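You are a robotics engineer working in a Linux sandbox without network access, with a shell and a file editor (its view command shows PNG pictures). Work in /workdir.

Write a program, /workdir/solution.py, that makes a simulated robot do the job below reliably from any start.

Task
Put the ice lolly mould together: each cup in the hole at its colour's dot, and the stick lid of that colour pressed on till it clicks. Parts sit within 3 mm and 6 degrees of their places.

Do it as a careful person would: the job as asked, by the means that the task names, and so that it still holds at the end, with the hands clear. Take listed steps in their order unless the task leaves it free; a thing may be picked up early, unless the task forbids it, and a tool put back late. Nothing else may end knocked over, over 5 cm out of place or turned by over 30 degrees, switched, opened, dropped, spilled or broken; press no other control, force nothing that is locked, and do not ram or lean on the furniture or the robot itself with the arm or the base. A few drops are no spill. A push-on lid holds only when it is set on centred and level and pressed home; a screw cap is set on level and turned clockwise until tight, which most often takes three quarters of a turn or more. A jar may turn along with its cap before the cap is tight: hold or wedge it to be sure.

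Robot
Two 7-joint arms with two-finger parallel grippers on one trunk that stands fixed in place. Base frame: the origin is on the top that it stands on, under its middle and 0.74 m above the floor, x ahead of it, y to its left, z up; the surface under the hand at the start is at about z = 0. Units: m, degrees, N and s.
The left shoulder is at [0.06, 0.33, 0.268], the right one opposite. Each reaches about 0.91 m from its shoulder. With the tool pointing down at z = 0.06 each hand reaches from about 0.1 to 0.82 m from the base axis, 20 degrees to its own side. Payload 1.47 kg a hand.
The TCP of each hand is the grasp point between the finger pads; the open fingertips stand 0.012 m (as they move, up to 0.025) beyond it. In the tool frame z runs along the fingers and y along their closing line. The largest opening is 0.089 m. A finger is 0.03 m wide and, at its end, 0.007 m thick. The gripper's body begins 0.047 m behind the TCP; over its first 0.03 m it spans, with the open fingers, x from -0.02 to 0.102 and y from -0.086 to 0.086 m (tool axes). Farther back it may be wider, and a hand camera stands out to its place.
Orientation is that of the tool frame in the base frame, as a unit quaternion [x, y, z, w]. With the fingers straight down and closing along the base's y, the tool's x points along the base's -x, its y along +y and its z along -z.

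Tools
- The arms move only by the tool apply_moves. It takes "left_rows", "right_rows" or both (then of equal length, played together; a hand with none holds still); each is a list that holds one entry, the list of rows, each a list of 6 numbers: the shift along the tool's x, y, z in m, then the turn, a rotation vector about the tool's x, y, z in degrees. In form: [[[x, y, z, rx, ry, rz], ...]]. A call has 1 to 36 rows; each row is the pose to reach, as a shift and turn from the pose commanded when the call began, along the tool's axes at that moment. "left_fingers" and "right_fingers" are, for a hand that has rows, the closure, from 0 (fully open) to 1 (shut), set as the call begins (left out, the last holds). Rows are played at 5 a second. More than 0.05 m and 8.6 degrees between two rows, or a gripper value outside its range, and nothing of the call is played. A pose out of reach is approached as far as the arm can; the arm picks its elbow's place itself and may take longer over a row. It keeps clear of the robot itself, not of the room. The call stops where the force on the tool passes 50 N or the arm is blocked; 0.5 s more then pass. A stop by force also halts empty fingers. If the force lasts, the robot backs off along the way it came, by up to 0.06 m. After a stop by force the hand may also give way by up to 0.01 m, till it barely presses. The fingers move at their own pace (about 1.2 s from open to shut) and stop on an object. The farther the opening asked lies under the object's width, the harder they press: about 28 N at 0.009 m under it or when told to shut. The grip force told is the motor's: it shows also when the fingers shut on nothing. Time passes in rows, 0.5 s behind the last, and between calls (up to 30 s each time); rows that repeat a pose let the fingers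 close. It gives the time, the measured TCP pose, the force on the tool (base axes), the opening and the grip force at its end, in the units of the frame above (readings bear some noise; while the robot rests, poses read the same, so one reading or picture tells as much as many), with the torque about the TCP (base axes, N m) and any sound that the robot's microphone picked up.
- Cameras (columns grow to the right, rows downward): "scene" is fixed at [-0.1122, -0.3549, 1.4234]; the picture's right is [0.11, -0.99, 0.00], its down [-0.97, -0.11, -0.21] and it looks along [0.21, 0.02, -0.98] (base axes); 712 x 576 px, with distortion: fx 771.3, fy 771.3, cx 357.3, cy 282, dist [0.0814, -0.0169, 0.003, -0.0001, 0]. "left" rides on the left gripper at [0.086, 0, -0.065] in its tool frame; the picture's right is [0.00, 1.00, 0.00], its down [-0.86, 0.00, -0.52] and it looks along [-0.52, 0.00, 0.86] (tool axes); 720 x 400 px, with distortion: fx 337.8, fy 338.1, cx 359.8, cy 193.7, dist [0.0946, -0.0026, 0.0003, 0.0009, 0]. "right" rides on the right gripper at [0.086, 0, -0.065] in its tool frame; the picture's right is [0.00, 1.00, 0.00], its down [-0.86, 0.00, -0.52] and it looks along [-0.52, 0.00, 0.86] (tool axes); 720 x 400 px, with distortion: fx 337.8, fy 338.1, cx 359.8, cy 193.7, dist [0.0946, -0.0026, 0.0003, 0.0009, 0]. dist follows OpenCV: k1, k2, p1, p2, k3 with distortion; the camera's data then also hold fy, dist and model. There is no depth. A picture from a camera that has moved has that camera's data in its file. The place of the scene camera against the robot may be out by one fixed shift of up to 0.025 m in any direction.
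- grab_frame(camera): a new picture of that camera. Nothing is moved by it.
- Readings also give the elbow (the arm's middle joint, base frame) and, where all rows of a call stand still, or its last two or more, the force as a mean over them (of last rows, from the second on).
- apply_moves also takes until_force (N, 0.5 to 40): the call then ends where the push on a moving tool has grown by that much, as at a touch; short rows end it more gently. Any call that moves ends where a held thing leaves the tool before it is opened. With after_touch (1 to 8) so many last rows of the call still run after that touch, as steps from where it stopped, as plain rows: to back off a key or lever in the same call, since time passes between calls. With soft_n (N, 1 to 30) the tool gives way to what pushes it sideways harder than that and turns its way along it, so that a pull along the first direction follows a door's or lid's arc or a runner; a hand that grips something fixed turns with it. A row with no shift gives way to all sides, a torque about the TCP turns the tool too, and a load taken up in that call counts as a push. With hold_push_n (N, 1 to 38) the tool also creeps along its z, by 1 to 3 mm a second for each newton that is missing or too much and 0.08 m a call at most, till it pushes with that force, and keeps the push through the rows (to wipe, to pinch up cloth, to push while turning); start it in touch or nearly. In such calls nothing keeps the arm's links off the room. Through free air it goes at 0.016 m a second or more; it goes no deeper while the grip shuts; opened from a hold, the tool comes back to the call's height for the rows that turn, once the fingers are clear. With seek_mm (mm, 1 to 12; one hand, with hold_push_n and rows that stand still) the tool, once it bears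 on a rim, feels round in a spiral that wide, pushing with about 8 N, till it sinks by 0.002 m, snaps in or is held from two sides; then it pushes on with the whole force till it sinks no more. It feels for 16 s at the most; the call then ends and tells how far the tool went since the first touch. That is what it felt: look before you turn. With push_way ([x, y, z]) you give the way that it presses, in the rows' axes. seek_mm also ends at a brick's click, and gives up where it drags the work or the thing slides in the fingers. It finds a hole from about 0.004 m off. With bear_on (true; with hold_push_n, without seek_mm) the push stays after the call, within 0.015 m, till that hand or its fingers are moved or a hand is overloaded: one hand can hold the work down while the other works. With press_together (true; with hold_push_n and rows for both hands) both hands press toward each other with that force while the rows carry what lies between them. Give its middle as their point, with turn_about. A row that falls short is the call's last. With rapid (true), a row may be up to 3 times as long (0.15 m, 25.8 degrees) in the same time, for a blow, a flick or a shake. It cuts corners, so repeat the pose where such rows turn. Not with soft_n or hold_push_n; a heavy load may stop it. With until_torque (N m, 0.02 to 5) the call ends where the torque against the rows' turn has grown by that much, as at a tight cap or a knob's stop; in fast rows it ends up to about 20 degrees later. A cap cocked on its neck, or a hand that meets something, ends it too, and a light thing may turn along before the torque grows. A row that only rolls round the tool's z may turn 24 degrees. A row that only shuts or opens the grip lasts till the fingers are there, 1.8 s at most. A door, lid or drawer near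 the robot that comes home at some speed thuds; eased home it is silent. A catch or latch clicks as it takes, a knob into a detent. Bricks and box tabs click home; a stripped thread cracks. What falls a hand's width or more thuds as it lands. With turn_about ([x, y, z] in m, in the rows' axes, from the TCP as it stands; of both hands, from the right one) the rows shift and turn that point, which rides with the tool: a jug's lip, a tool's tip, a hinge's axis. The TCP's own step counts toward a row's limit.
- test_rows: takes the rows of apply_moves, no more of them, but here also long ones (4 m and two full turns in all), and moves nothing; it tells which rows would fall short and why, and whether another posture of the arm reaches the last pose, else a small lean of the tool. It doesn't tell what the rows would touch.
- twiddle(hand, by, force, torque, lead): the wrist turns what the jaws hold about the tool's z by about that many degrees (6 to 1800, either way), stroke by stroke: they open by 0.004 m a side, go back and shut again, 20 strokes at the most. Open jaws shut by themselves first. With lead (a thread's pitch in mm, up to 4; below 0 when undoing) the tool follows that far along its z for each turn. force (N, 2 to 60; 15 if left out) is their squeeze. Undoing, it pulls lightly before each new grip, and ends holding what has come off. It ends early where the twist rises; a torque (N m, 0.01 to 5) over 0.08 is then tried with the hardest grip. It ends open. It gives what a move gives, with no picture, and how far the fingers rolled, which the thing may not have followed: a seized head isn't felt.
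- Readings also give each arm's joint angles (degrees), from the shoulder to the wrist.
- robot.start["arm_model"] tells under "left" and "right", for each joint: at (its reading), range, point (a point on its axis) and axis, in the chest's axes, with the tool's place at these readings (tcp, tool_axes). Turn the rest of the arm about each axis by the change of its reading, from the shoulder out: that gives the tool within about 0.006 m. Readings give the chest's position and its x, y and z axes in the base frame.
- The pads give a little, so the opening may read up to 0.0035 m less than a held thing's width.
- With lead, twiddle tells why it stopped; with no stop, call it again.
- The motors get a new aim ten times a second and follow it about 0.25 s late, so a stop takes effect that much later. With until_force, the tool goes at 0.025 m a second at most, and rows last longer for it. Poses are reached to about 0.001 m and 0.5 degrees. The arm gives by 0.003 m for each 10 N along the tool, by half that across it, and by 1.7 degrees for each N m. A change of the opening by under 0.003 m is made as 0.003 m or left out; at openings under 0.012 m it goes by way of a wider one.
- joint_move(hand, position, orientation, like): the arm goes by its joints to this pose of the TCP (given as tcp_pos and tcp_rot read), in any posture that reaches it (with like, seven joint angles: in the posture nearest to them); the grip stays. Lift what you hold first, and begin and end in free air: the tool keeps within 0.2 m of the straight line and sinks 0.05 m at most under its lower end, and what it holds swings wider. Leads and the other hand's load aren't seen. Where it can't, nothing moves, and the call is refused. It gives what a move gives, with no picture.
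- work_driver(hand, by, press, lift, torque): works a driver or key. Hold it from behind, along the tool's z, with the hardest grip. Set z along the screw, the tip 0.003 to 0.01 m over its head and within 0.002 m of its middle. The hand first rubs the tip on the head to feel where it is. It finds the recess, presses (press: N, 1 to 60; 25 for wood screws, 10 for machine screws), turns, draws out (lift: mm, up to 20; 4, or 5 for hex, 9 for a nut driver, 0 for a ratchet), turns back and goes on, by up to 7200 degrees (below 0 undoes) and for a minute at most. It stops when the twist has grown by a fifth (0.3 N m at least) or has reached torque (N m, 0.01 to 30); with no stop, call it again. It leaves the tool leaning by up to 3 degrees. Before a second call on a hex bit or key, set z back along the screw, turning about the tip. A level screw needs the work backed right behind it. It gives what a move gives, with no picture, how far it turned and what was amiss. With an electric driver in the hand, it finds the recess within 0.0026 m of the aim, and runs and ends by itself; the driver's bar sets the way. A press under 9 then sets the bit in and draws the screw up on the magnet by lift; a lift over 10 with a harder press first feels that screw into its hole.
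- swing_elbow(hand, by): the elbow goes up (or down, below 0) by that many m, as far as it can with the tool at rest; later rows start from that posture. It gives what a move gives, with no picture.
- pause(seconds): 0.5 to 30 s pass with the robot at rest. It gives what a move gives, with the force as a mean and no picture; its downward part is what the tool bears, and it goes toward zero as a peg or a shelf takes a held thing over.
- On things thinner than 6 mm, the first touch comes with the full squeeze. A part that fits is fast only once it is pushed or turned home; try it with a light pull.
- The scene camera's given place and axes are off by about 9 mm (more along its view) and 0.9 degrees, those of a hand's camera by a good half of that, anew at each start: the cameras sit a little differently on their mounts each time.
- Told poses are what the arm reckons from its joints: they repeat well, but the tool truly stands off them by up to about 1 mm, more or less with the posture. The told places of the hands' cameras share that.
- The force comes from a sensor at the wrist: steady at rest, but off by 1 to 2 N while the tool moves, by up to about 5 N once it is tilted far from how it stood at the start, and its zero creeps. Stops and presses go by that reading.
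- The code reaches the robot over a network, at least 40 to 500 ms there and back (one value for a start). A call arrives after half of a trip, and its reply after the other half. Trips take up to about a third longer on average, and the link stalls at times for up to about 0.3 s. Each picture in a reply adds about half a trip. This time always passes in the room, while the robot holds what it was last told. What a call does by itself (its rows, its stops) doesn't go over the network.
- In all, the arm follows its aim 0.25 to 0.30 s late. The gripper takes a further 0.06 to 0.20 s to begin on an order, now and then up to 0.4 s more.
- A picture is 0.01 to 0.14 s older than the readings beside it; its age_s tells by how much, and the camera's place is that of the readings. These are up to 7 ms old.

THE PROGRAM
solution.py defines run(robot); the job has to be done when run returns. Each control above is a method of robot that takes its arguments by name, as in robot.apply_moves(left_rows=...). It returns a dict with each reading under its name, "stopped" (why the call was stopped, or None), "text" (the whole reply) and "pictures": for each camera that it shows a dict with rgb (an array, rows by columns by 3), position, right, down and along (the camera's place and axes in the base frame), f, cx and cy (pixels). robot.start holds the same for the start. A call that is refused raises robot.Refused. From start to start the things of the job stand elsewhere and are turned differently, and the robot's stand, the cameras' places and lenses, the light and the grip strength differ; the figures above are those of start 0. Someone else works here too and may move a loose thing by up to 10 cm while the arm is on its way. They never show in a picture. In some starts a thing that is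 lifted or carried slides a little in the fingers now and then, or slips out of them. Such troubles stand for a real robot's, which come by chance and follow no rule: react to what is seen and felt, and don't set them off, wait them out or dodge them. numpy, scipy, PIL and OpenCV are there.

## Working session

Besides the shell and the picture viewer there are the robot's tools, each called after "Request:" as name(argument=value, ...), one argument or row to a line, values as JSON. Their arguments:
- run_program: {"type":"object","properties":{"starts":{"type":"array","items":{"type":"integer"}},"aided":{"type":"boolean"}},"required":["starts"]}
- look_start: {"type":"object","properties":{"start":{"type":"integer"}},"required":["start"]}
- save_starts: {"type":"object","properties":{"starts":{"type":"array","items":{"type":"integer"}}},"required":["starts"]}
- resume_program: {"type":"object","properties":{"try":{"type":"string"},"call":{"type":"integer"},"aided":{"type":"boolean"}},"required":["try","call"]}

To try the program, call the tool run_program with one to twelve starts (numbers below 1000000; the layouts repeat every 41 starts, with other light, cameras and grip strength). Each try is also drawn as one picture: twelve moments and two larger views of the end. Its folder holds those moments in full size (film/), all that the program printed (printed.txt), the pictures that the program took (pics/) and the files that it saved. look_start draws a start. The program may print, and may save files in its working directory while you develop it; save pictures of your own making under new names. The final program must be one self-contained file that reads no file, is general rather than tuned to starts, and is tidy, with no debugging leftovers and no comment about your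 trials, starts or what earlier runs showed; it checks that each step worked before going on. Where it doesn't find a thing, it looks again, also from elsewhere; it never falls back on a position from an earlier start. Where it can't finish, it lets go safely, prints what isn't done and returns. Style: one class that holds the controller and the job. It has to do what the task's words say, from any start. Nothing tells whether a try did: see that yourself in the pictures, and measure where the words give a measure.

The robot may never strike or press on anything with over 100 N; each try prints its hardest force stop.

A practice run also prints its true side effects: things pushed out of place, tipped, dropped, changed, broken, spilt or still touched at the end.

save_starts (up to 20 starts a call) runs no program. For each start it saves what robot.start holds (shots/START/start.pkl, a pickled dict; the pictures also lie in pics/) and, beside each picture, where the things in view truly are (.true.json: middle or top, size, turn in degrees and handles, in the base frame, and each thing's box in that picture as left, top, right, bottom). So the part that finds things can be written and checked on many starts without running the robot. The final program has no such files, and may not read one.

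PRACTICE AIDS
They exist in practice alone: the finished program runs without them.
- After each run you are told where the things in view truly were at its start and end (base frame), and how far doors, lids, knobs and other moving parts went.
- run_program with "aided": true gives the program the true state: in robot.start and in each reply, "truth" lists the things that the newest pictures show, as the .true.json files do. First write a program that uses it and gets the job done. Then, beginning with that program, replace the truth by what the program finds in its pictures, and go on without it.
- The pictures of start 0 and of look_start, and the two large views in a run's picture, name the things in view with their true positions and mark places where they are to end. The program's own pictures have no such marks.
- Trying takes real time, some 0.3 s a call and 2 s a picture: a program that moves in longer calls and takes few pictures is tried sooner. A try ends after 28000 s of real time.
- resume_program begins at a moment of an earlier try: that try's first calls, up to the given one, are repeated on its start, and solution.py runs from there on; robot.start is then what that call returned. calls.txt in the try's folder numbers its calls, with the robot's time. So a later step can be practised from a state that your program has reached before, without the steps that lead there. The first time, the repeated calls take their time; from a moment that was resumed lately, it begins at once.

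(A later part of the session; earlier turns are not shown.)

```bash
cd /workdir && cat src/d_control.py
```

```text
# ---------------------------------------------------------------- the controller and the job

BACK_WALL = 0.71
TRAVEL_HEIGHT = 0.135   # between steps the fingers and what they hold stay this high, over all loose things
PARKED = {"left": (3, -22, 0, 72, 0, 80, 0), "right": (-65, -22, 0, 95, 0, 90, 0)}
TABLE = np.array(list(product(np.arange(-0.04, 0.63, 0.04), np.arange(-0.8, 0.8, 0.04), [0.03])))
GRIP_PLAY = (0.001, 0.0005, 0.001, 1, 1.5, 1)       # how far a part sits off its grasp, in the tool's axes
SLIDE_PLAY = (0.004, 0.0005, 0.004, 1, 5, 1)        # and how far it moves when it slides in the fingers
SQUEEZE = 0.009         # how far under a part's width the fingers are told to shut
ORDER = {"cup": ("red", "yellow", "blue", "green", "purple", "orange"),
         "lid": ("blue", "yellow", "red", "orange", "purple", "green")}
JOINT_WEIGHTS = np.array([1, 1, 0.8, 0.8, 0.5, 0.5, 0.3])


class LollyMould:
    def __init__(self, robot):
        self.robot = robot
        self.reading = robot.start
        chest = pose(self.reading["chest position"], np.array(self.reading["chest axes"]).T)
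        self.arms = {hand: build_arm(self.reading["arm_model"][hand], chest) for hand in HANDS}
        self.mounts = {hand: pose() for hand in HANDS}
        self.sags = {hand: pose() for hand in HANDS}
        self.openings_asked = {hand: WIDEST for hand in HANDS}
        self.random = np.random.default_rng(0)
        shapes = build_shapes()
        self.parts = {(kind, colour): Record(
            kind=kind, colour=colour, name=f"{COLOURS[colour]} {kind}", shape=shapes[kind], pose=None, last=None,
            views=[], hand=None, grasp=None, taken=None, grip=None, misses=[], searches=0, failures=0,
            clicked=False, done=False)
            for kind in ("cup", "lid") for colour in range(len(COLOURS))}
        self.stand = None
        self.holes = None
        self.fixtures = {}
        left = self.body("left", self.joints("left"))
        self.left_wall = max(0.48, (left.links[0, :, 1] + left.radii).max() + 0.015, left.hand[0, :, 1].max() + 0.05)
        self.views = []
        self.clicks = 0

    # ------------------------------------------------------------ readings

    def tool(self, hand):
        axes = Rotation.from_quat(self.reading[f"{hand}_tcp_rot"]).as_matrix()
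        return self.sags[hand] @ pose(self.reading[f"{hand}_tcp_pos"], axes)

    def joints(self, hand):
        return np.array(self.reading[f"{hand}_joint angles"], float)

    def width(self, hand):
        return float(np.clip(self.reading[f"{hand}_width"], 0, WIDEST))

    def gripping(self, hand):
        return self.width(hand) > self.openings_asked[hand] + 0.001

    def force(self, hand):
        return np.array(self.reading.get(f"{hand}_mean force") or self.reading[f"{hand}_contact_force"], float)

    def load(self, hand):
        return next((part for part in self.parts.values() if part.hand == hand), None)

    def note(self, reply):
        self.reading = reply
        self.clicks += any(sound in str(reply.get("heard")) for sound in ("snap", "click"))
        for part in self.parts.values():
            if part.hand:
                part.pose = self.tool(part.hand) @ part.grip
        return not reply["stopped"]

    # ------------------------------------------------------------ what is in the way

    def solids(self, *but):
        """Boxes for the room and for all that stands on the table, but for these parts."""
        found = [MAST, boxes(pose(), [(0.3, 0, -0.1, 1, 2, 0.1, 0), (BACK_WALL + 0.5, 0, 0.5, 0.5, 2, 2, 0),
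                                      (0, self.left_wall + 0.5, 0.5, 2, 0.5, 2, 0)])]
        if self.stand is not None:
            found.append(boxes(self.stand, STAND))
        for name, frame in self.fixtures.items():
            found += [boxes(frame @ offset, size) for offset, size in FIXTURES[name].solids]
        if "leaflet" not in self.fixtures:
            found.append(boxes(shift(0.44) @ LEAFLET_FACE, (0.2, 0, 0, 0.2, 1, 0.15, 0)))
        found += [boxes(part.pose, part.shape.sizes) for part in self.parts.values()
                  if part.pose is not None and not part.hand and not any(part is other for other in but)]
        return np.vstack(found)

    def body(self, hand, postures, width=None):
        """An arm in these postures as balls: its links, and its gripper with what that holds."""
        arm, part = self.arms[hand], self.load(hand)
        links, tools = arm_balls(arm, np.atleast_2d(postures).astype(float))
        balls = padded_hand(self.width(hand) if width is None else width)
        if part:
            balls = np.vstack([balls, np.c_[carry(part.grip, part.shape.skin[::3]),
                                            np.full(len(part.shape.skin[::3]), 0.003)]])
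        return Record(links=links, radii=arm.radii, order=arm.links, tools=tools,
                      hand=carry_all(tools, balls[:, :3]), sizes=balls[:, 3])

    def arm_room(self, body, solids, other):
        """The room to spare between an arm's links and the things, its own base and the other arm."""
        moving, wrist, base = body.order > 1, body.order > 5, body.order < 3
        links, radii = body.links[:, moving], body.radii[moving]
        return np.min([
            clearance(links, radii + 0.012, solids),
            ball_clearance(body.links[:, wrist], body.radii[wrist] + 0.02, body.links[:, base], body.radii[base]),
            ball_clearance(body.hand, body.sizes + 0.02, body.links[:, base], body.radii[base]),
            clearance(body.hand, body.sizes, KEEP_OFF),
            ball_clearance(links, radii + 0.03, other.links, other.radii),
            ball_clearance(links, radii + 0.02, other.hand, other.sizes),
            ball_clearance(body.hand, body.sizes + 0.02, other.links, other.radii)], axis=0)

    def travel_room(self, hand, postures, solids, other):
        """The room to spare for an arm that travels freely in these postures."""
        body = self.body(hand, postures)
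        return np.min([self.arm_room(body, solids, other),
                       clearance(body.hand, body.sizes + 0.012, solids),
                       ball_clearance(body.hand, body.sizes + 0.015, other.hand, other.sizes),
                       (body.hand[..., 2] - body.sizes).min(1) - TRAVEL_HEIGHT + 0.02,
                       wrist_lead(self.arms[hand], postures) - 0.02], axis=0)

    def strain(self, hand, postures):
        """How awkward each posture is: twisted, stretched, or near the end of a joint's range."""
        arm = self.arms[hand]
        spare = np.minimum(postures - arm.low, arm.high - postures)
        return (0.004 * np.abs(postures[:, 2]) + 0.002 * np.abs(postures[:, 4])
                + 0.03 * np.maximum(15 - spare, 0).sum(1) + 0.03 * np.maximum(40 - postures[:, 3], 0)
                + 0.03 * np.maximum(25 - np.abs(postures[:, 5]), 0)
                + 20 * np.maximum(0.1 - wrist_lead(arm, postures), 0))

    def reach(self, hand, paths, unusual=False):
        """Postures along paths of tool poses (paths, poses, 4, 4), for several elbow places each.

        Gives the index of the path, the postures and their strain, for all that the arm can follow.
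        """
        arm = self.arms[hand]
        seeds = seed_postures(arm, paths[:, 0], unusual)
        index = np.repeat(np.arange(len(paths)), seeds.shape[1])
        postures = seeds.reshape(-1, 1, 7)
        for k in range(paths.shape[1]):
            found, good = solve_arm(arm, paths[index, k], postures[:, -1])
            if k:
                good &= np.abs(found - postures[:, -1]).max(1) < 45
            index, postures = index[good], np.concatenate([postures, found[:, None]], axis=1)[good]
        postures = postures[:, 1:]
        return index, postures, self.strain(hand, postures.reshape(-1, 7)).reshape(-1, paths.shape[1]).max(1)

    # ------------------------------------------------------------ moves

    def route(self, hand, goal):
        """Postures that lead to the goal, clear of everything."""
        arm, start = self.arms[hand], self.joints(hand)
        solids, other = self.solids(), self.body(OTHER[hand], self.joints(OTHER[hand]))
        nodes = np.array([start, goal], float)
        ends = np.minimum(self.travel_room(hand, nodes, solids, other) - 0.002, 0)

        def free(a, b):
            track = np.linspace(a, b, int(np.abs((b - a) * JOINT_WEIGHTS).max() / 2.5) + 2)
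            allowed = np.min([end * np.clip(2 - np.abs(track - node).max(1) / 15, 0, 1)
                              for end, node in zip(ends, nodes)], axis=0)
            return all((self.travel_room(hand, track[k::4], solids, other) >= allowed[k::4]).all()
                       for k in (2, 0, 1, 3) if k < len(track))

        known = {}
        for spread in (0, 12, 25, 45):
            if spread:
                share = self.random.choice([0, 0.25, 0.5, 0.75, 1], (150, 1))
                extra = start + share * (nodes[1] - start) + self.random.normal(0, spread, (150, 7))
                extra[:, 1] -= self.random.uniform(0, spread, 150)
                extra = np.clip(extra, arm.low + 3, arm.high - 3)
                nodes = np.vstack([nodes, extra[self.travel_room(hand, extra, solids, other) > 0.008][:40]])
            lengths = np.linalg.norm((nodes[:, None] - nodes) * JOINT_WEIGHTS, axis=2) + 15
            for _ in range(120):
                for edge in known:
                    lengths[edge] = lengths[edge[::-1]] = lengths[edge] if known[edge] else np.inf
                before = dijkstra(lengths, indices=1, return_predecessors=True)[1]
                if before[0] < 0:
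                    break
                path = [0]
                while path[-1] != 1:
                    path.append(before[path[-1]])
                for edge in zip(path, path[1:]):
                    if edge not in known:
                        known[edge] = free(nodes[edge[0]], nodes[edge[1]])
                    if not known[edge]:
                        break
                else:
                    return nodes[path]
        raise RuntimeError(f"no free way for the {hand} arm")

    def departure(self, hand, posture):
        """How far the links of an arm are from where they would be in this posture."""
        links = arm_balls(self.arms[hand], np.array([self.joints(hand), posture], float))[0]
        return np.linalg.norm(links[0] - links[1], axis=1).max()

    def stride(self, hand, posture):
        """One move by the joints; tells whether the arm took it on and kept to the posture."""
        tool = tool_at(self.arms[hand], posture)
        try:
            arrived = self.note(self.robot.joint_move(
                hand=hand, position=tool[:3, 3].tolist(), like=posture.tolist(),
                orientation=Rotation.from_matrix(tool[:3, :3]).as_quat().tolist()))
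        except self.robot.Refused:
            return False
        if not arrived:
            raise RuntimeError(f"the {hand} arm was stopped: {self.reading['stopped']}")
        return self.departure(hand, posture) < 0.03

    def travel(self, hand, goal):
        """Moves an arm by its joints to a posture, in stretches short enough for it to keep to the route."""
        for longest in (40, 25, 12, 12, 8, 8):
            route = self.route(hand, goal)
            stops = []
            for a, b in zip(route, route[1:]):
                length = longest if wrist_lead(self.arms[hand], np.linspace(a, b, 5)).min() > 0.08 else min(longest, 12)
                stops += list(np.linspace(a, b, int(np.abs((b - a) * JOINT_WEIGHTS).max() / length) + 2)[1:])
            for stop in stops:
                if not self.stride(hand, stop):
                    break
            if np.all(np.less(apart(self.tool(hand), tool_at(self.arms[hand], goal)), (0.008, 5))):
                return
        raise RuntimeError(f"the {hand} arm did not get there")

    def slide(self, hand, *tools, step=0.025, guard=None, opening=None):
        """Moves the tool straight through these poses; tells whether it got there without a stop."""
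        start = last = self.tool(hand)
        rows = []
        for tool in tools:
            metres, degrees = apart(last, tool)
            count = int(max(metres / step, degrees / 5)) + 1
            for k in range(1, count + 1):
                row = inverse(start) @ between(last, tool, k / count)
                rows.append([*row[:3, 3].tolist(), *np.degrees(rotation_vector(row[:3, :3])).tolist()])
            last = tool
        if len(rows) > 35:
            return self.slide(hand, *tools, step=step * 1.3, guard=guard, opening=opening)
        orders = {f"{hand}_rows": [rows + rows[-1:] if rows else [[0.0] * 6] * 2]}
        if guard:
            orders["until_force"] = guard
        if opening is not None:
            self.openings_asked[hand] = float(np.clip(opening, 0, WIDEST))
            orders[f"{hand}_fingers"] = 1 - self.openings_asked[hand] / WIDEST
        return self.note(self.robot.apply_moves(**orders))

    def fingers(self, hand, opening):
        self.slide(hand, opening=opening)

    def raised(self, tool, width, part=None, grip=None):
        """The tool pose straight above this one, from which the arm can travel."""
        lowest = carry(tool, hand_balls(width)[:, :3])[:, 2].min()
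        if part:
            lowest = min(lowest, carry(tool @ grip, part.shape.corners)[:, 2].min())
        return shift(z=max(TRAVEL_HEIGHT + 0.018 * bool(part) - lowest, 0)) @ tool

    def way_out(self, tool, width, part=None, grip=None):
        """Two tool poses that lead up out of the things on the table, and the room that this way leaves."""
        solids, balls = self.solids(part), hand_balls(width)
        sideways = [(way * np.cos(angle), way * np.sin(angle), 0.002)
                    for way in (0.012, 0.03, 0.055) for angle in np.radians(np.arange(0, 360, 30))]
        offsets = [0.04 * UP, -0.04 * tool[:3, 2]] + sideways if part else [-0.045 * tool[:3, 2], 0.04 * UP]
        if part:
            skin = carry(grip, part.shape.skin)
            # What a part stands in does not hold it back.
            around = solids[box_distances(carry(tool, skin), solids).min(0) > -0.004]
        best = None
        for offset in offsets:
            first = shift(*offset) @ tool
            way = [first, self.raised(first, width, part, grip)]
            track = np.array([between(a, b, share) for a, b in zip([tool] + way, way)
                              for share in np.linspace(0, 1, 9)])
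            rooms = [clearance(carry_all(track, balls[:, :3]), balls[:, 3], np.vstack([solids, KEEP_OFF]))]
            if part:
                rooms.append(clearance(carry_all(track, skin), 0.0, around))
            room = min(gaps.min() - min(gaps[0], 0.001) for gaps in rooms)
            if best is None or room > best[1]:
                best = way, room
            if room > -0.0015:
                break
        return best

    def rise(self, hand):
        """Brings a hand up to where it can travel."""
        part, tool = self.load(hand), self.tool(hand)
        held = (part, part.grip) if part else ()
        if self.raised(tool, self.width(hand), *held)[2, 3] > tool[2, 3] + 0.01:
            first, top = self.way_out(tool, self.width(hand), *held)[0]
            self.slide(hand, first, step=0.012)
            self.slide(hand, top)

    def park(self, hand):
        if self.departure(hand, PARKED[hand]) > 0.05:
            self.rise(hand)
            self.travel(hand, PARKED[hand])
```

```bash
cd /workdir && cat src/f_plan.py && cat ed.py harness.py spy.py build.py
```

```text
    # ------------------------------------------------------------ planning

    def seat(self, part):
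        """Where a part belongs."""
        cup = self.parts["cup", part.colour]
        if part.kind == "lid" and cup.done:
            return cup.pose @ shift(z=LID_SEAT)
        place = self.stand @ shift(*HOLES[self.holes[part.colour]]) @ shift(z=CUP_SEAT)
        return place @ shift(z=LID_SEAT) if part.kind == "lid" else place

    def workable(self, hand, paths, costs, solids, unusual=False):
        """The paths that an arm can follow while the other is parked, cheapest first: index, postures, cost."""
        if not len(paths):
            return
        index, postures, strains = self.reach(hand, np.array(paths), unusual)
        moves = np.linalg.norm((postures[:, -1] - self.joints(hand)) * JOINT_WEIGHTS, axis=1)
        costs = np.array(costs)[index] + strains + 0.006 * np.minimum(moves, 50)
        other = self.body(OTHER[hand], PARKED[OTHER[hand]])
        told = set()
        for k in np.argsort(costs):
            if index[k] not in told and self.arm_room(self.body(hand, postures[k]), solids, other).min() > 0:
                told.add(index[k])
                yield index[k], postures[k], costs[k]

    def plan_puts(self, hand, part, grips, width, targets, costs):
        """The ways to bring a part, held in one of these grips, down to one of these poses and to let it go.

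        The hand first hovers a little to one side, where its camera shows the part and its place apart.
        """
        solids, balls = self.solids(part), padded_hand(width + 0.008)
        ways = []
        for (number, grip), (target, cost) in product(enumerate(grips), zip(targets, costs)):
            tool = target @ inverse(grip)
            if lean(tool) > 116:
                above = self.raised(tool, width, part, grip)
                inward = np.sign(target[:2, 1] @ (self.arms[hand].points[0] - target[:3, 3])[:2])
                aside = shift(*0.035 * inward * target[:2, 1]) @ above
                track = np.array([between(tool, above, share) for share in (0, 0.1, 0.2, 0.35, 0.5)] + [above, aside])
                room = clearance(carry_all(track, balls[:, :3]), balls[:, 3], solids).min()
                if room > 0.0005:
                    ways.append(Record(number=number, target=target, path=[tool, above, aside],
                                       cost=cost + 100 * max(0.005 - room, 0)))
        for k, postures, cost in self.workable(hand, [way.path for way in ways], [way.cost for way in ways], solids):
            yield Record(number=ways[k].number, target=ways[k].target, above=postures[-1], cost=cost)

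    def plan_seating(self, hand, part, grips, width):
        seat = self.seat(part)
        return self.plan_puts(hand, part, grips, width, [seat, seat @ turn("z", 180)], [0, 0])

    def onward_costs(self, part):
        """For each hand and grasp, the cost of seating a part from there, with one handover at most."""
        grasps = part.shape.grasps
        direct = {hand: np.full(len(grasps), np.inf) for hand in HANDS}
        for hand, width in product(HANDS, {grasp.width for grasp in grasps if grasp.final}):
            finals = [k for k, grasp in enumerate(grasps) if grasp.final and grasp.width == width]
            for put in self.plan_seating(hand, part, [inverse(grasps[k].tool) for k in finals], width):
                k = finals[put.number]
                direct[hand][k] = min(direct[hand][k], put.cost + grasps[k].cost)
        onward = {}
        for hand in HANDS:
            passed = [direct[OTHER[hand]][k] + handover_costs(part.shape, grasps[k])
                      for k in np.flatnonzero(np.isfinite(direct[OTHER[hand]]))]
            passed = np.min(passed or [np.inf], axis=0) + [grasp.cost for grasp in grasps]
            onward[hand] = np.minimum(direct[hand], passed)
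        return onward

    def penalty(self, part, hand, grasp):
        """Grasps that have failed on a part are tried again last, and only once."""
        repeats = sum(grasp is missed and hand == by for by, missed in part.misses)
        return np.inf if repeats > 1 else 2.0 * repeats + sum(
            0.5 * (grasp.site == missed.site) for _, missed in part.misses)

    def openings(self, part, grasps):
        """The ones of these grasps by which the fingers get at a part where it is."""
        solids = self.solids(part)
        for number, grasp in enumerate(grasps):
            tool = part.pose @ grasp.tool
            if lean(tool) < 116:
                continue
            shut = padded_hand(grasp.width)
            shut_room = clearance(carry(tool, shut[:, :3])[None], shut[:, 3], solids)[0]
            if shut_room < 0.0008:
                continue
            near = tool @ shift(z=-0.045)
            path = [tool, near, shift(z=0.03) @ self.raised(near, grasp.width)]
            track = np.array([between(tool, near, share) for share in (0, 0.25, 0.5, 0.75)]
                             + [between(*path[1:], share) for share in (0, 0.2, 0.4, 0.7, 1)])
            options = []
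            for gap, cost in ((0.009, 0), (0.006, 0.1), (0.0035, 0.5)):
                balls = padded_hand(grasp.span + 2 * gap)
                room = min(shut_room, clearance(carry_all(track, balls[:, :3]), balls[:, 3], solids).min())
                if room > 0.0008:
                    options.append((cost + 150 * max(0.005 - room, 0), grasp.span + 2 * gap))
            if options:
                cost, opening = min(options)
                hidden = blocked(carry(near, LENS), carry(part.pose, part.shape.filling), solids).mean()
                yield Record(number=number, grasp=grasp, path=path, opening=opening,
                             cost=cost + 0.012 * (180 - lean(tool)) + 0.8 * hidden)

    def best_pick(self, part, options, further, unusual, prefer):
        """The cheapest of these ways to take a part, given each hand's further costs for them; None if none works."""
        solids, picks = self.solids(part), []
        for hand in HANDS:
            costs = further[hand] + np.array([
                option.cost + self.penalty(part, hand, option.grasp)
                - 0.6 * bool(prefer and prefer.hand == hand and prefer.grasp is option.grasp) for option in options])
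            usable = np.flatnonzero(np.isfinite(costs))
            for k, postures, cost in islice(self.workable(
                    hand, [options[k].path for k in usable], costs[usable], solids, unusual), 6):
                option = options[usable[k]]
                room = self.way_out(option.path[0], option.grasp.width, part, inverse(option.grasp.tool))[1]
                picks.append(Record(hand=hand, grasp=option.grasp, opening=option.opening, path=option.path,
                                    above=postures[-1], cost=cost + 300 * max(-room - 0.0015, 0)))
                if room > -0.0015:
                    break
        return min(picks, key=lambda pick: pick.cost, default=None)

    def plan_pick(self, part, onward=None, prefer=None):
        """The best way to take a part: for seating it if the onward costs are given, else just to move it."""
        options = list(self.openings(part, part.shape.grasps + (part.shape.pinches if onward is None else [])))
        further = {hand: [option.grasp.cost for option in options] for hand in HANDS}
        for hand, (k, option) in product(HANDS, enumerate(options) if onward else ()):
            passed = np.min(handover_costs(part.shape, option.grasp) + onward[OTHER[hand]])
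            further[hand][k] = min(onward[hand][option.number], option.grasp.cost + passed)
        return (self.best_pick(part, options, further, False, prefer)
                or self.best_pick(part, options, further, True, prefer))

    def taking_costs(self, part, onward):
        """For each grasp, the cost of taking a held part by it with the other hand and of seating it from there."""
        taker, held = OTHER[part.hand], Record(tool=inverse(part.grip), width=part.grasp.width, handovers=None)
        return (handover_costs(part.shape, held) + onward[taker]
                + [self.penalty(part, taker, grasp) for grasp in part.shape.grasps])

    def plan_handover(self, part, onward):
        """Where the hands meet and how the free one takes the part."""
        giver, taker, held = part.hand, OTHER[part.hand], inverse(part.grip)
        costs, solids = self.taking_costs(part, onward), self.solids()
        spots = np.array(list(product((0.27, 0.34, 0.41), (-0.2, -0.1, 0, 0.1, 0.2), (0.19, 0.25))))
        under = box_distances(spots * (1, 1, 0) + 0.045 * UP, solids[solids[:, 2] > 0]).min(1)
        spot_costs = 8 * np.maximum(0.07 - under, 0) + 4 * (spots[:, 2] - 0.19) + np.abs(spots[:, 1])
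        good = np.argsort(spot_costs + self.random.uniform(0, 0.1, len(spots)))
        order = [k for k in np.argsort(costs)[:16] if np.isfinite(costs[k])]
        for numbers, places in ((order[:4], good[:10]), (order[:4], good[10:]), (order[4:], good[::2])):
            meetings = []
            for number, place, bearing, tip, slope in product(numbers, places, (-50, -25, 0, 25, 50), (0, -25, 25),
                                                              (0, 30)):
                grasp = part.shape.grasps[number]
                own, new = held[:3, 2], grasp.tool[:3, 2]
                up, across = -(own + new), (new - own) * self.arms[giver].side
                up, across = up / np.linalg.norm(up), across / np.linalg.norm(across)
                axes = pose(part.shape.middle, np.c_[np.cross(across, up), across, up])
                frame = level(*spots[place], bearing) @ turn("y", -slope) @ turn("x", tip) @ inverse(axes)
                meetings.append((grasp, frame @ held, frame @ grasp.tool, costs[number] + spot_costs[place]))
            if not meetings:
                continue
            total = np.array([meeting[3] for meeting in meetings])
            chosen = {}
            for column, hand in enumerate((giver, taker), 1):
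                index, postures, strains = self.reach(hand, np.array(
                    [(meeting[column], meeting[column] @ shift(z=-HANDOVER_GAP)) for meeting in meetings]))
                least = np.full(len(meetings), np.inf)
                np.minimum.at(least, index, strains)
                total += least
                chosen[hand] = {index[k]: postures[k] for k in np.argsort(-strains)}
            for k in np.argsort(total)[:min(150, np.isfinite(total).sum())]:
                grasp = meetings[k][0]
                opening = grasp.width + HANDOVER_OPENING
                gives, takes = self.body(giver, chosen[giver][k]), self.body(taker, chosen[taker][k], opening)
                rooms = [self.arm_room(gives, solids, self.body(taker, chosen[taker][k][0], opening)),
                         self.arm_room(takes, solids, self.body(giver, chosen[giver][k][0]))]
                for body in (gives, takes):
                    rooms += [clearance(body.hand, body.sizes + 0.015, solids),
                              (body.hand[..., 2] - body.sizes).min(1) - TRAVEL_HEIGHT]
                if np.min(rooms) > 0.003:
                    return Record(grasp=grasp, meet=chosen[giver][k][0], wait=chosen[taker][k][1])
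        raise RuntimeError(f"no way to pass the {part.name} on")

    def plan_set_down(self, part):
        """A free place on the table for a held part, well within the hand's reach: at rest, or else as it is held."""
        solids, shoulder = self.solids(part), self.arms[part.hand].points[0]
        spots = np.array(list(product(np.arange(0.1, 0.5, 0.03), np.arange(-0.66, 0.5, 0.03), [0.03])))
        room = box_distances(spots, solids[solids[:, 2] > 0]).min(1)
        extent = np.linalg.norm((spots - shoulder)[:, :2], axis=1)
        costs = (30 * np.maximum(0.11 - room, 0) + 10 * np.maximum(np.abs(extent - 0.38) - 0.1, 0)
                 + np.linalg.norm(spots - part.pose[:3, 3], axis=1))
        hanging = turn("y", 180) @ shift(z=-carry(part.grip, part.shape.corners)[:, 2].max()) @ part.grip
        rests = part.shape.rests[:3] if part.kind == "cup" else part.shape.rests[1:]
        for rest, places in product(rests + [hanging], np.split(np.argsort(costs)[:30], [8])):
            choices = list(product(places, range(0, 360, 45), (0, 180)))
            targets = [level(*spots[k, :2], 0, yaw) @ shift(*-carry(rest, part.shape.middle)[:2]) @ rest
                       @ turn("z", flip) for k, yaw, flip in choices]
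            put = next(self.plan_puts(part.hand, part, [part.grip], part.grasp.width, targets,
                                      [costs[k] for k, _, _ in choices]), None)
            if put:
                return put
        raise RuntimeError(f"no place to put the {part.name} down")
import glob
def _find(a):
    hits=[p for p in sorted(glob.glob('/workdir/src/?_*.py')) for _ in range(open(p).read().count(a))]
    if len(hits)!=1: print('EDIT FAILED',len(hits),repr(a[:70]));return None
    return hits[0]
def rep(a,b):
    p=_find(a)
    if p: s=open(p).read();open(p,'w').write(s.replace(a,b))
def between(start,end,new):
    "replace from start up to (not including) end"
    p=_find(start)
    if p:
        s=open(p).read();i=s.index(start);j=s.find(end,i+len(start)) if end else len(s)
        if j<0: print('EDIT FAILED end',end);return
        open(p,'w').write(s[:i]+new+s[j:])
import sys;sys.path.insert(0,'/workdir')
from spy import main
def run(robot): main(robot)
"development tracing of the controller against the truth"
from dev import *
from truth import *
import mould
def tname(p): return COLOURS[p.colour]+(' lolly cup' if p.kind=='cup' else ' stick lid')
def err(r,p):
    t=r.truth.get(tname(p))
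    if p.pose is None or not t: return '%s'%(p.pose is not None and '%s t%.0f'%(p.pose[:3,3].round(3),lean(p.pose)))
    e=(carry(p.pose,(0,0,.0425 if p.kind=='cup' else -.002))-t['centre'])*1e3
    return 'e%s t%.0f/%d y%.0f'%(e.round(1),lean(p.pose),t['tilt'],(heading(p.pose)-t['yaw']+90)%180-90)
FITS=[]
def spy(r,out,m=None):
    m=m or LollyMould(r);depth=[0];m.log=lambda *a:print('%4d %4.0f'%(r.n,m.reading['time_s']),' '*depth[0],*a,file=out,flush=True)
    def wrap(name,after=None):
        f=getattr(m,name)
        def g(*a,**k):
            lab=' '.join([name]+[x.name if hasattr(x,'name') else x if isinstance(x,str) else x.site if hasattr(x,'site') else '%.3f'%x for x in a if hasattr(x,'name') or hasattr(x,'site') or isinstance(x,(str,float))][:3])
            if not after: m.log(lab)
            depth[0]+=1;FITS.clear()
            try: v=f(*a,**k)
            except RuntimeError as e: depth[0]-=1;m.log('!!',lab,e);raise
            depth[0]-=1
            if after: m.log(lab,after(v,*a))
            return v
        setattr(m,name,g)
    for n in 'survey work_on hand_over set_down recover lose insert start_afresh inspect'.split(): wrap(n)
    wrap('let_go',lambda v,p,*a:'%s %s'%(p.done,err(r,p)))
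    wrap('fit_mount',lambda v,h,*a:'%s %s'%(v,(m.mounts[h][:3,3]*1e3).round(1)))
    wrap('plan_pick',lambda v,p,*a:v and '%s %s @%.0f o%.3f c%.1f %s'%(v.hand,v.grasp.site,180-lean(v.path[0]),v.opening,v.cost,err(r,p)))
    wrap('take',lambda v,h,p,g:'w%.4f %s'%(m.width(h),err(r,p)))
    wrap('lower',lambda v,p,*a:'-> %.4f %s'%(v,'STOP' if m.reading['stopped'] else ''))
    wrap('press',lambda v,p,seat,rest:'clicks %d F%s %s'%(m.clicks,(m.force(p.hand)-rest).round(0),err(r,p)))
    def tl(v,p,views):
        d=p.grip@p.grasp.tool;f=[x for x in FITS if x.pose is p.pose] or FITS[:1]
        return '%s n%d %.2f off %s ry%.0f %s'%('same' if len(FITS)==1 else 'SLID' if f[0].pose is p.pose else 'POOR',f[0].count,f[0].share,(d[[0,2],3]*1e3).round(1),np.degrees(rotation_vector(d[:3,:3]))[1],err(r,p))
    wrap('track_load',tl)
    def ls(v,p):
        t=r.truth.get('lolly stand');c=m.parts['cup',p.colour];f=FITS[-1] if FITS else None
        return ('stand %s'%(((m.stand[:2,3]-t['centre'][:2])*1e3).round(1)) if t else '')+('' if c is p else ' cup n%d %.2f %s'%(f.count,f.share,err(r,c)))
    wrap('look_at_seat',ls)
    return m
if not hasattr(mould,'last'):
    mould.last=None;_f=mould.fit_part
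    def fit(*a,**k): FITS.append(_f(*a,**k));del FITS[:-20];return FITS[-1]
    mould.fit_part=fit
def main(robot,limit=None,inject=0):
    t0=time.time();r=Tap(robot);m=spy(r,open('trace.txt','w'))
    if limit:
        f=m.next_part;m.next_part=lambda:None if sum(p.done for p in m.parts.values())>=limit else f()
    if inject:
        g=m.feel_in;rng=np.random.default_rng(int(abs(robot.start['left_tcp_pos'][0])*1e4))
        def off(p,seat):
            if p.kind=='cup': return g(p,seat)
            a=rng.uniform(0,6.28);d=inject*np.array([np.cos(a),np.sin(a)]);m.log('inject',(d*1e3).round(1))
            return g(p,seat@shift(*d))
        m.feel_in=off
    try: m.run()
    except Exception: traceback.print_exc(file=sys.stdout,limit=-4)
    print('real %.0f (robot %.0f) sim %.0f calls %d'%(time.time()-t0,r.spent,m.reading['time_s'],r.n))
def _print(*a):
    if isinstance(a[0],Exception) and not isinstance(a[0],RuntimeError): print('BUG',''.join(traceback.format_exception(a[0])[-4:]))
    else: print(*a)
mould.print=_print
import glob
def source():
    out=''
    for f in sorted(glob.glob('/workdir/src/?_*.py')):
        t=open(f).read().rstrip('\n')+'\n'
        out+=t if not out or t.startswith('\n') else '\n\n'+t
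    return out
if __name__=='__main__':
    open('/workdir/mould.py','w').write(source())
```

```bash
cd /workdir && cat src/b_models.py
```

```text
# ---------------------------------------------------------------- solids

def boxes(frame, sizes):
    """Boxes from rows (middle, half sizes, radius of the upright edges), as rows (middle, axes, sizes)."""
    sizes = np.array(sizes, float).reshape(-1, 7)
    return np.c_[carry(frame, sizes[:, :3]), np.tile(frame[:3, :3].ravel(), (len(sizes), 1)), sizes[:, 3:]]


def swollen(solids, margin):
    return solids + np.r_[np.zeros(12), np.full(4, margin)]


def within_boxes(points, solids):
    """Points in the frame of each box."""
    axes = solids[:, 3:12].reshape(-1, 3, 3)
    local = (points.reshape(-1, 3) @ axes.transpose(1, 0, 2).reshape(3, -1)).reshape(-1, len(solids), 3)
    return local - np.einsum("bi,bij->bj", solids[:, :3], axes)


def box_distances(points, solids):
    over = np.abs(within_boxes(points, solids)) - solids[:, 12:15]
    x, y, z = over[..., 0] + solids[:, 15], over[..., 1] + solids[:, 15], over[..., 2]
    flat = np.hypot(np.maximum(x, 0), np.maximum(y, 0)) + np.minimum(np.maximum(x, y), 0) - solids[:, 15]
    return np.hypot(np.maximum(flat, 0), np.maximum(z, 0)) + np.minimum(np.maximum(flat, z), 0)


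def clearance(centres, radii, solids, enough=0.05):
    """For each set of balls (sets, balls, 3), its least distance from the boxes, up to enough."""
    least = np.full(len(centres), enough)
    low, high = centres.min(0), centres.max(0)
    span = np.linalg.norm(high - low, axis=1) / 2 + radii + enough
    radii = np.broadcast_to(radii, span.shape)
    near = box_distances((low + high) / 2, solids) < span[:, None]
    for k in np.flatnonzero(near.any(0)):
        balls = near[:, k]
        gaps = box_distances(centres[:, balls], solids[k:k + 1]).reshape(len(centres), -1) - radii[balls]
        least = np.minimum(least, gaps.min(1))
    return least


def ball_clearance(centres, radii, others, other_radii):
    """For each set of balls, its least distance from other balls (one set, or one for each)."""
    squares = ((centres ** 2).sum(-1)[..., None] + (others ** 2).sum(-1)[..., None, :]
               - 2 * centres @ np.swapaxes(others, -1, -2))
    return (np.sqrt(np.maximum(squares, 0)) - radii[:, None] - other_radii).min((1, 2))


def carry_all(frames, points):
    return points @ np.swapaxes(frames[:, :3, :3], 1, 2) + frames[:, None, :3, 3]


def blocked(eye, points, solids):
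    """Which points lie behind or inside a box, as seen from the eye."""
    flat = points.reshape(-1, 3)
    middle = flat.mean(0)
    line = eye + np.linspace(0, 1, 16)[:, None] * (middle - eye)
    span = np.linalg.norm(flat - middle, axis=1).max() + np.linalg.norm(middle - eye) / 30
    solids = solids[box_distances(line, solids).min(0) < span]
    if not len(solids):
        return np.zeros(points.shape[:-1], bool)
    start = within_boxes(eye, solids)
    way = within_boxes(flat, solids) - start + 1e-12
    half = solids[:, 12:15] - solids[:, 15:] * (0.1, 0.1, 0)
    a, b = (-half - start) / way, (half - start) / way
    enter, leave = np.minimum(a, b).max(2), np.maximum(a, b).min(2)
    return ((enter < leave) & (enter > 0) & (enter < 0.998)).any(1).reshape(points.shape[:-1])


# ---------------------------------------------------------------- the robot

WIDEST = 0.089
LENS = np.array([0.086, 0, -0.065])
LENS_TILT = 31.3
HANDOVER_GAP = 0.075        # how far from its grasp a hand waits for a part
HANDOVER_OPENING = 0.014    # how much wider than the part its fingers are then
# Balls round an arm's links (link, x, y, z, radius), from its shoulder with all joints at zero; y is inward.
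LINK_BALLS = np.array([
    (0, 0, 0, -0.24, 0.056), (0, 0, 0, -0.19, 0.05), (0, 0, 0, -0.15, 0.05), (0, 0, 0, -0.11, 0.05),
    (1, 0, 0, -0.06, 0.052), (1, 0, -0.005, 0, 0.058), (1, 0, 0.04, 0, 0.055),
    (2, 0, 0.08, 0, 0.058), (2, 0, 0.08, 0.06, 0.052), (2, 0, 0.06, 0.115, 0.055), (2, 0, 0.01, 0.13, 0.055),
    (2, 0, 0, 0.18, 0.05), (3, 0.02, 0, 0.235, 0.052), (3, 0.0525, 0.005, 0.293, 0.055),
    (3, 0.0525, -0.035, 0.293, 0.05), (4, 0.0525, -0.078, 0.293, 0.052), (4, 0.015, -0.078, 0.335, 0.047),
    (4, -0.025, -0.078, 0.375, 0.05), (4, -0.025, -0.04, 0.375, 0.048), (4, -0.025, 0, 0.38, 0.052),
    (4, -0.025, 0, 0.44, 0.047), (5, -0.025, 0, 0.49, 0.045), (5, -0.025, -0.03, 0.535, 0.04),
    (5, -0.025, -0.06, 0.58, 0.036), (5, -0.025, -0.058, 0.6355, 0.046), (6, -0.025, -0.02, 0.6355, 0.046),
    (6, -0.025, 0.02, 0.6355, 0.05), (6, -0.065, 0, 0.63, 0.048), (6, -0.101, 0, 0.625, 0.052),
    (6, -0.101, 0, 0.68, 0.045)])
MAST = np.vstack([
    boxes(pose(), [(0, 0, 0.023, 0.047, 0.047, 0.023, 0.047), (0, 0, 0.065, 0.037, 0.037, 0.02, 0.03),
                   (-0.02, 0, 0.094, 0.08, 0.026, 0.014, 0.005), (0.06, 0.33, 0.006, 0.064, 0.064, 0.006, 0.064),
                   (0.06, -0.33, 0.006, 0.064, 0.064, 0.006, 0.064)]),
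    boxes(shift(-0.005, 0, 0.1) @ turn("y", -14), [(0, 0, 0.42, 0.024, 0.02, 0.42, 0.015)])])
# The room round the arms' own columns, into which they refuse to bring a hand.
KEEP_OFF = boxes(pose(), [(0.06, y, 0.16, 0.076, 0.076, 0.16, 0.076) for y in (0.33, -0.33)])


def fingertip(width):
    """How far the fingertips stand beyond the TCP at this opening."""
    return np.sqrt(0.055 ** 2 - (width / 2 - 0.008) ** 2) - 0.0295


def knuckle(width):
    """The y and z of the outermost corner of a finger's linkage."""
    return 0.044 + 0.39 * width, -0.042 - 0.3 * width


def hand_balls(width):
    """Balls (x, y, z, radius) round the gripper at this opening, in the tool frame."""
    pad, tip, (corner_y, corner_z) = width / 2, fingertip(width), knuckle(width)
    side = [(x, pad + 0.0035, tip - z, 0.0035)
            for x in np.linspace(-0.0118, 0.0118, 5) for z in np.linspace(0.0033, 0.038, 6)]
    side += [(0, pad + 0.007, tip - z, 0.0065) for z in (0.017, 0.027, 0.037)]
    side += [(x, pad + 0.01, tip - 0.047, 0.008) for x in (-0.007, 0.007)]
    side += [(0, *point, 0.009) for point in np.linspace((pad + 0.02, tip - 0.052), (corner_y, corner_z), 3)]
    side += [(0, (corner_y + 0.04) / 2, corner_z - 0.008, 0.01), (0, 0.04, -0.17, 0.02)]
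    side += [(x, y, -0.058, 0.012) for x in (-0.011, 0.016) for y in (0.008, 0.025, 0.041)]
    side += [(0.002, 0.024, -0.085, 0.033), (0, 0.015, -0.12, 0.039)]
    side = np.array(side)
    middle = [(0, 0, -0.155, 0.044), (-0.04, 0, -0.095, 0.023), (-0.04, 0, -0.11, 0.023),
              (0.091, 0, -0.081, 0.02), (0.068, 0, -0.1, 0.011), (0.05, 0, -0.113, 0.011)]
    return np.vstack([side, side * (1, -1, 1, 1), middle])


def padded_hand(width):
    """The gripper's balls with a margin that grows with the distance from the fingertips."""
    balls = hand_balls(width)
    balls[:, 3] += 0.05 * np.maximum(-balls[:, 2] - 0.02, 0)
    return balls


def hand_boxes(tool, width):
    """What of a gripper can hide things from a camera."""
    pad, tip = width / 2, fingertip(width)
    side = np.array([(0, pad + 0.004, tip - 0.021, 0.016, 0.0045, 0.022, 0),
                     (0, pad + 0.01, tip - 0.027, 0.009, 0.005, 0.017, 0),
                     (0, pad + 0.012, tip - 0.052, 0.016, 0.012, 0.012, 0),
                     (0, pad + 0.035, tip - 0.064, 0.009, 0.017, 0.014, 0)])
    body = (0, 0, -0.11, 0.034, 0.053, 0.063, 0)
    return boxes(tool, np.vstack([side, side * (1, -1, 1, 1, 1, 1, 1), body]))


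def build_arm(model, chest):
    """An arm's axes, tool and balls with all joints at zero, in the base frame."""
    undo, axes, points = chest, [], []
    for axis, point, angle in zip(np.array(model["axis"]), np.array(model["point"]), model["at"]):
        axis = axis / np.linalg.norm(axis)
        axes.append(undo[:3, :3] @ axis)
        points.append(carry(undo, point))
        undo = undo @ pose(point) @ nudge(np.r_[0, 0, 0, -np.radians(angle) * axis]) @ pose(-point)
    tool = undo @ pose(model["tcp"], Rotation.from_matrix(np.array(model["tool_axes"]).T).as_matrix())
    side = np.sign(points[0][1])
    limits = np.array(model["range"], float) + (4, -4)
    limits[3] = 12, 174
    return Record(axes=np.array(axes), points=np.array(points), tool=tool, side=side, low=limits[:, 0],
                  high=limits[:, 1], links=LINK_BALLS[:, 0].astype(int), radii=LINK_BALLS[:, 4],
                  balls=points[0] + LINK_BALLS[:, 1:4] * (1, -side, 1),
                  crosses=np.array([np.cross(np.eye(3), axis) for axis in axes]))


def link_frames(arm, joints):
    """For postures (n, 7), the displacement of the base and of each link: (n, 8, 4, 4)."""
    angles = np.radians(joints)[..., None, None]
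    turns = np.eye(3) + np.sin(angles) * arm.crosses + (1 - np.cos(angles)) * (arm.crosses @ arm.crosses)
    steps = np.tile(np.eye(4), (len(joints), 8, 1, 1))
    steps[:, 1:, :3, :3] = turns
    steps[:, 1:, :3, 3] = arm.points - (turns @ arm.points[..., None])[..., 0]
    for k in range(2, 8):
        steps[:, k] = steps[:, k - 1] @ steps[:, k]
    return steps


def tool_at(arm, joints):
    return link_frames(arm, np.array([joints]))[0, 7] @ arm.tool


def arm_balls(arm, joints):
    """For postures (n, 7), the centres of the links' balls and the tool poses."""
    frames = link_frames(arm, joints)
    owners = frames[:, arm.links]
    return (owners[..., :3, :3] @ arm.balls[..., None])[..., 0] + owners[..., :3, 3], frames[:, 7] @ arm.tool


def wrist_lead(arm, joints):
    """How far ahead of the shoulder's upright axis the wrist lies; behind it, the arm won't keep to a posture."""
    frames = link_frames(arm, joints)
    wrists = frames[:, 5, :3, :3] @ arm.points[5] + frames[:, 5, :3, 3] - arm.points[0]
    ahead = (wrists * frames[:, 1, :3, 0]).sum(1)
    return np.where(ahead > 0, np.hypot(wrists[:, 0], wrists[:, 1]), ahead)


def solve_arm(arm, tools, seeds):
    """Postures near the seeds that reach these tool poses, and which of them do."""
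    joints = np.array(seeds, float)
    errors = np.ones(len(joints))
    active = np.arange(len(joints))
    for _ in range(30):
        frames = link_frames(arm, joints[active])
        tool = frames[:, 7] @ arm.tool
        error = np.c_[tools[active, :3, 3] - tool[:, :3, 3], 0.25 * (tools[active, :3, 2] - tool[:, :3, 2])]
        errors[active] = np.linalg.norm(error, axis=1)
        axes = (frames[:, :6, :3, :3] @ arm.axes[:6, :, None])[..., 0]
        points = (frames[:, :6, :3, :3] @ arm.points[:6, :, None])[..., 0] + frames[:, :6, :3, 3]
        slope = np.concatenate([np.cross(axes, tool[:, None, :3, 3] - points),
                                0.25 * np.cross(axes, tool[:, None, :3, 2])], axis=2)
        step = np.linalg.solve(slope @ np.swapaxes(slope, 1, 2) + 2e-4 * np.eye(6), slope @ error[..., None])[..., 0]
        step *= np.minimum(1, 0.4 / (np.abs(step).max(1, keepdims=True) + 1e-9))
        joints[active, :6] = np.clip(joints[active, :6] + np.degrees(step), arm.low[:6], arm.high[:6])
        active = active[errors[active] > 2e-4]
        if not len(active):
            break
    tool = link_frames(arm, joints)[:, 7] @ arm.tool
    roll = np.arctan2((tools[:, :3, 0] * tool[:, :3, 1]).sum(1), (tools[:, :3, 0] * tool[:, :3, 0]).sum(1))
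    joints[:, 6] = (joints[:, 6] + np.degrees(roll) * np.sign(arm.axes[6] @ arm.tool[:3, 2]) + 180) % 360 - 180
    return joints, (errors < 1e-3) & (joints[:, 6] > arm.low[6]) & (joints[:, 6] < arm.high[6])


def seed_postures(arm, tools, unusual):
    """Elbow-up postures to start from, with the elbow swung to several sides: (n, kinds, 7).

    The unusual ones, with the wrist turned over, get at things close to the arm's own base.
    """
    wrists = tools[:, :3, 3] - 0.24 * tools[:, :3, 2] - arm.points[0]
    bearing = -arm.side * np.degrees(np.arctan2(wrists[:, 1], wrists[:, 0]))
    extent = np.clip(np.hypot(wrists[:, 0], wrists[:, 1]), 0.15, 0.7)
    shoulder, elbow = np.interp(extent, (0.15, 0.7), (-55, 45)), np.interp(extent, (0.15, 0.7), (168, 60))
    bends = [(0, 75), (-60, 50), (60, 50), (-140, -30), (140, -30)][:5 if unusual else 1]
    kinds = [np.c_[bearing + swing, shoulder, np.full(len(tools), -swing), elbow, np.tile((*bend, 0), (len(tools), 1))]
             for swing, bend in product((0, 35, -35, 70, -70), bends)]
    return np.stack(kinds, axis=1)


# ---------------------------------------------------------------- the things

PLATE = 0.066
HOLES = np.array([(x, y, PLATE) for y in (0.031, -0.031) for x in (-0.068, 0, 0.068)])
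DOTS = HOLES * (1, 1.758, 1)
DOT_AREA = np.pi * 0.0045 ** 2
CUP_SEAT = -0.055       # a seated cup's foot, from the middle of its hole
LID_SEAT = 0.078        # the lower edge of a lid that is pressed home, from its cup's foot
STAND = [(0, 0, 0.065, 0.113, 0.0615, 0.001, 0), (-0.112, 0, 0.033, 0.001, 0.0615, 0.033, 0),
         (0.112, 0, 0.033, 0.001, 0.0615, 0.033, 0), (0, 0, 0.002, 0.113, 0.0615, 0.002, 0)]
LEAFLET_FACE = turn("y", 25) @ shift(z=0.146)
# The other things on the table. Each is found by a face: its pose, half sizes and dark slots, its colour label, the
# mix of colour channels in which it stands out, and the least score for that. Then come the ranges of x and heading,
# and the thing's boxes.
FIXTURES = {
    "leaflet": Record(face=LEAFLET_FACE @ turn("y", -90), half=(0.146, 0.21), slots=[], label=-1, mix=(0.5, 0.5, 0),
                      least=0.3, x=(0.42, 0.62), yaw=(-18, 18),
                      solids=[(LEAFLET_FACE, (0.02, 0, 0, 0.021, 0.212, 0.148, 0)),
                              (pose(), (0.13, 0, 0.08, 0.065, 0.212, 0.08, 0))]),
    "block": Record(face=shift(z=0.056), half=(0.1, 0.08), slots=[], label=WOOD, mix=(1.5, 0, -0.8), least=0.45,
                    x=(0.1, 0.56), yaw=(-90, 84), solids=[(pose(), (0, 0, 0.028, 0.1, 0.08, 0.028, 0))]),
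    "drainer": Record(face=shift(z=0.024), half=(0.1, 0.08), slots=list(product((-0.07, 0, 0.07), (-0.043, 0.043))),
                      label=-1, mix=(0.4, 0.4, 0.2), least=0.45, x=(0.1, 0.56), yaw=(-90, 84),
                      solids=[(pose(), (0, 0, 0.012, 0.1, 0.08, 0.012, 0))]),
    "carton": Record(face=shift(z=0.055) @ turn("y", -90), half=(0.055, 0.1075), slots=[],
                     label=COLOURS.index("orange"), mix=(0.5, 0, -0.35), least=0.45, x=(0.54, 0.7), yaw=(-24, 24),
                     solids=[(pose(), (0.028, 0, 0.06, 0.035, 0.115, 0.06, 0))])}


def build_grasps(shape, sites, skews, pitch):
    """The ways to take a part by these sites: the tool's pose in the part's frame, and how good each is.

    A site is a name, a height, the axis along which the fingers close, the width there, how far the fingertips may
    reach past it, and a cost. With a skew the pads don't lie flat on the part, which then spans more than its width.
    """
    solids = boxes(pose(), shape.sizes)
    for site, angle, flip, (axis, skew) in product(sites, range(-180, 180, pitch), (0, 180), skews):
        name, height, closing, width, reaches, cost = site
        for rank, reach in enumerate(reaches):
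            tool = (shift(z=height) @ turn("z", 90 if closing == "x" else 0) @ turn("y", 180 + angle)
                    @ turn("z", flip) @ turn(axis, skew) @ shift(z=reach - fingertip(width)))
            for span in (width, width + 0.005, width + 0.011) if skew else (width,):
                balls = hand_balls(span + 0.006)
                if clearance(carry(tool, balls[:, :3])[None], balls[:, 3], solids)[0] > 0.0012:
                    final = name in ("neck", "handle") and abs(angle) <= 30
                    yield Record(site=name, tool=tool, width=width, span=span, final=final, handovers=None,
                                 cost=cost + 0.15 * rank + 0.02 * abs(skew) + 0.02 * abs(angle) * final)
                    break


def handover_costs(shape, grasp):
    """The cost of passing a part between this grasp and each of all its grasps; infinite where the hands collide."""
    if grasp.handovers is None:
        own = padded_hand(grasp.width + HANDOVER_OPENING)
        centres = carry(grasp.tool, own[:, :3])
        grasp.handovers = np.full(len(shape.grasps), np.inf)
        for width in {other.width for other in shape.grasps}:
            numbers = np.array([k for k, other in enumerate(shape.grasps) if other.width == width])
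            tools = np.array([shape.grasps[k].tool for k in numbers])
            angles = np.degrees(np.arccos(np.clip(tools[:, :3, 2] @ grasp.tool[:3, 2], -1, 1)))
            fair = (angles > 55) & (angles < 155)
            balls = padded_hand(width + HANDOVER_OPENING)
            gaps = ball_clearance(carry_all(tools[fair], balls[:, :3]), balls[:, 3], centres, own[:, 3])
            grasp.handovers[numbers[fair]] = np.where(
                gaps > 0.003, 1.5 + 100 * np.maximum(0.01 - gaps, 0) + 0.008 * np.abs(angles[fair] - 105), np.inf)
    return grasp.handovers


def build_shape(solids, sizes, tilts, sites, ends):
    shape = Record(solids=solids, sizes=sizes, corners=np.vstack(solids))
    filling = np.vstack([row[:3] + np.array(list(product(*[
        np.linspace(-half, half, int(half / 0.0045) + 2) * 0.85 for half in row[3:6]]))) for row in np.array(sizes)])
    filling = filling[box_distances(filling, boxes(pose(), sizes)).min(1) < -1e-4]
    shape.filling = filling[np.random.default_rng(0).permutation(len(filling))[:150]]
    shape.skin = np.vstack([shape.corners[::2], shape.filling[:60]])
    shape.middle = shape.filling.mean(0)
    shape.rests = [shift(z=-carry(tilt, shape.corners)[:, 2].min()) @ tilt for tilt in tilts]
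    shape.resting = np.array([level(0, 0, height, yaw) @ shift(*-carry(rest, shape.middle)[:2]) @ rest
                              for rest, height in product(shape.rests, (0.002, 0.008, 0.024, 0.041, 0.056, PLATE))
                              for yaw in range(0, 360 if 1 < lean(rest) < 179 else 180, 15)])
    shape.leaning = np.array([pose(rotation=axes) @ shift(*-shape.middle)
                              for axes in Rotation.random(240, np.random.default_rng(0)).as_matrix()])
    shape.grasps = list(build_grasps(shape, sites, [("x", 0)], 15))
    # Pinches are only good for getting a part out of a tight place.
    shape.pinches = [*build_grasps(shape, ends, [("x", 0)], 15), *build_grasps(
        shape, [(*site[:4], site[4][-1:], site[5]) for site in sites + ends],
        [("x", -32), ("x", -16), ("x", 16), ("x", 32), ("z", -25), ("z", 25)], 20)]
    return shape


def build_shapes():
    """A cup's frame lies in its foot and a lid's in its lower edge; x runs along them and z up."""
    cup = build_shape(
        [loft((0.001, 0.0193, 0.0088, 0.005), (0.0841, 0.0233, 0.0128, 0.0088)),
         loft((0.0547, 0.0274, 0.0168, 0.0126), (0.0577, 0.0274, 0.0168, 0.0126))],
        [(0, 0, 0.0275, 0.0215, 0.0107, 0.0275, 0.006), (0, 0, 0.0562, 0.0275, 0.017, 0.0013, 0.013),
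         (0, 0, 0.0712, 0.0235, 0.013, 0.0138, 0.009)],
        [pose(), turn("x", 82), turn("y", 82), turn("x", 180)],
        [("neck", 0.072, "y", 0.026, (0.011, 0.007, 0.002), 0), ("neck", 0.072, "x", 0.047, (0.011, 0.007), 0.8),
         ("body", 0.028, "x", 0.043, (0.01, 0.005), 0), ("body", 0.028, "y", 0.022, (0.015, 0.008), 0.2)],
        [("foot", 0.002, "x", 0.04, (0.006,), 0.3), ("foot", 0.002, "y", 0.019, (0.008,), 0.3),
         ("rim", 0.086, "x", 0.047, (0.007,), 0.3), ("rim", 0.086, "y", 0.026, (0.007,), 0.3)])
    lid = build_shape(
        [loft((0, 0.0269, 0.0165, 0.0123), (0.0096, 0.0269, 0.0165, 0.0123)),
         blade(0, 0.0438, 0.0132, 0.0053, 0.007), blade(-0.0478, 0.009, 0.0053, 0.0016, 0.005)],
        [(0, 0, 0.0048, 0.0273, 0.0167, 0.0048, 0.0125), (0, 0, 0.0268, 0.0135, 0.006, 0.0173, 0),
         (0, 0, -0.024, 0.005, 0.0016, 0.024, 0)],
        [pose(), turn("x", 108), turn("y", 116), turn("x", 72)],
        [("handle", 0.028, "y", 0.012, (0.0155, 0.011, 0.006), 0), ("skirt", 0.005, "x", 0.0545, (0.013, 0.008), 0),
         ("skirt", 0.005, "y", 0.0335, (0.015, 0.004), 0.2), ("stick", -0.028, "x", 0.01, (0.012, 0.006), 0.3),
         ("stick", -0.028, "y", 0.0032, (0.014, 0.008), 0.3), ("edges", 0.028, "x", 0.027, (0.012, 0.005), 1.0)],
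        [("tip", -0.046, "x", 0.01, (0.006,), 0.5), ("tip", -0.046, "y", 0.0032, (0.008,), 0.5),
         ("top", 0.04, "x", 0.027, (0.005,), 0.8), ("top", 0.04, "y", 0.012, (0.008,), 0.5)])
    return {"cup": cup, "lid": lid}
```

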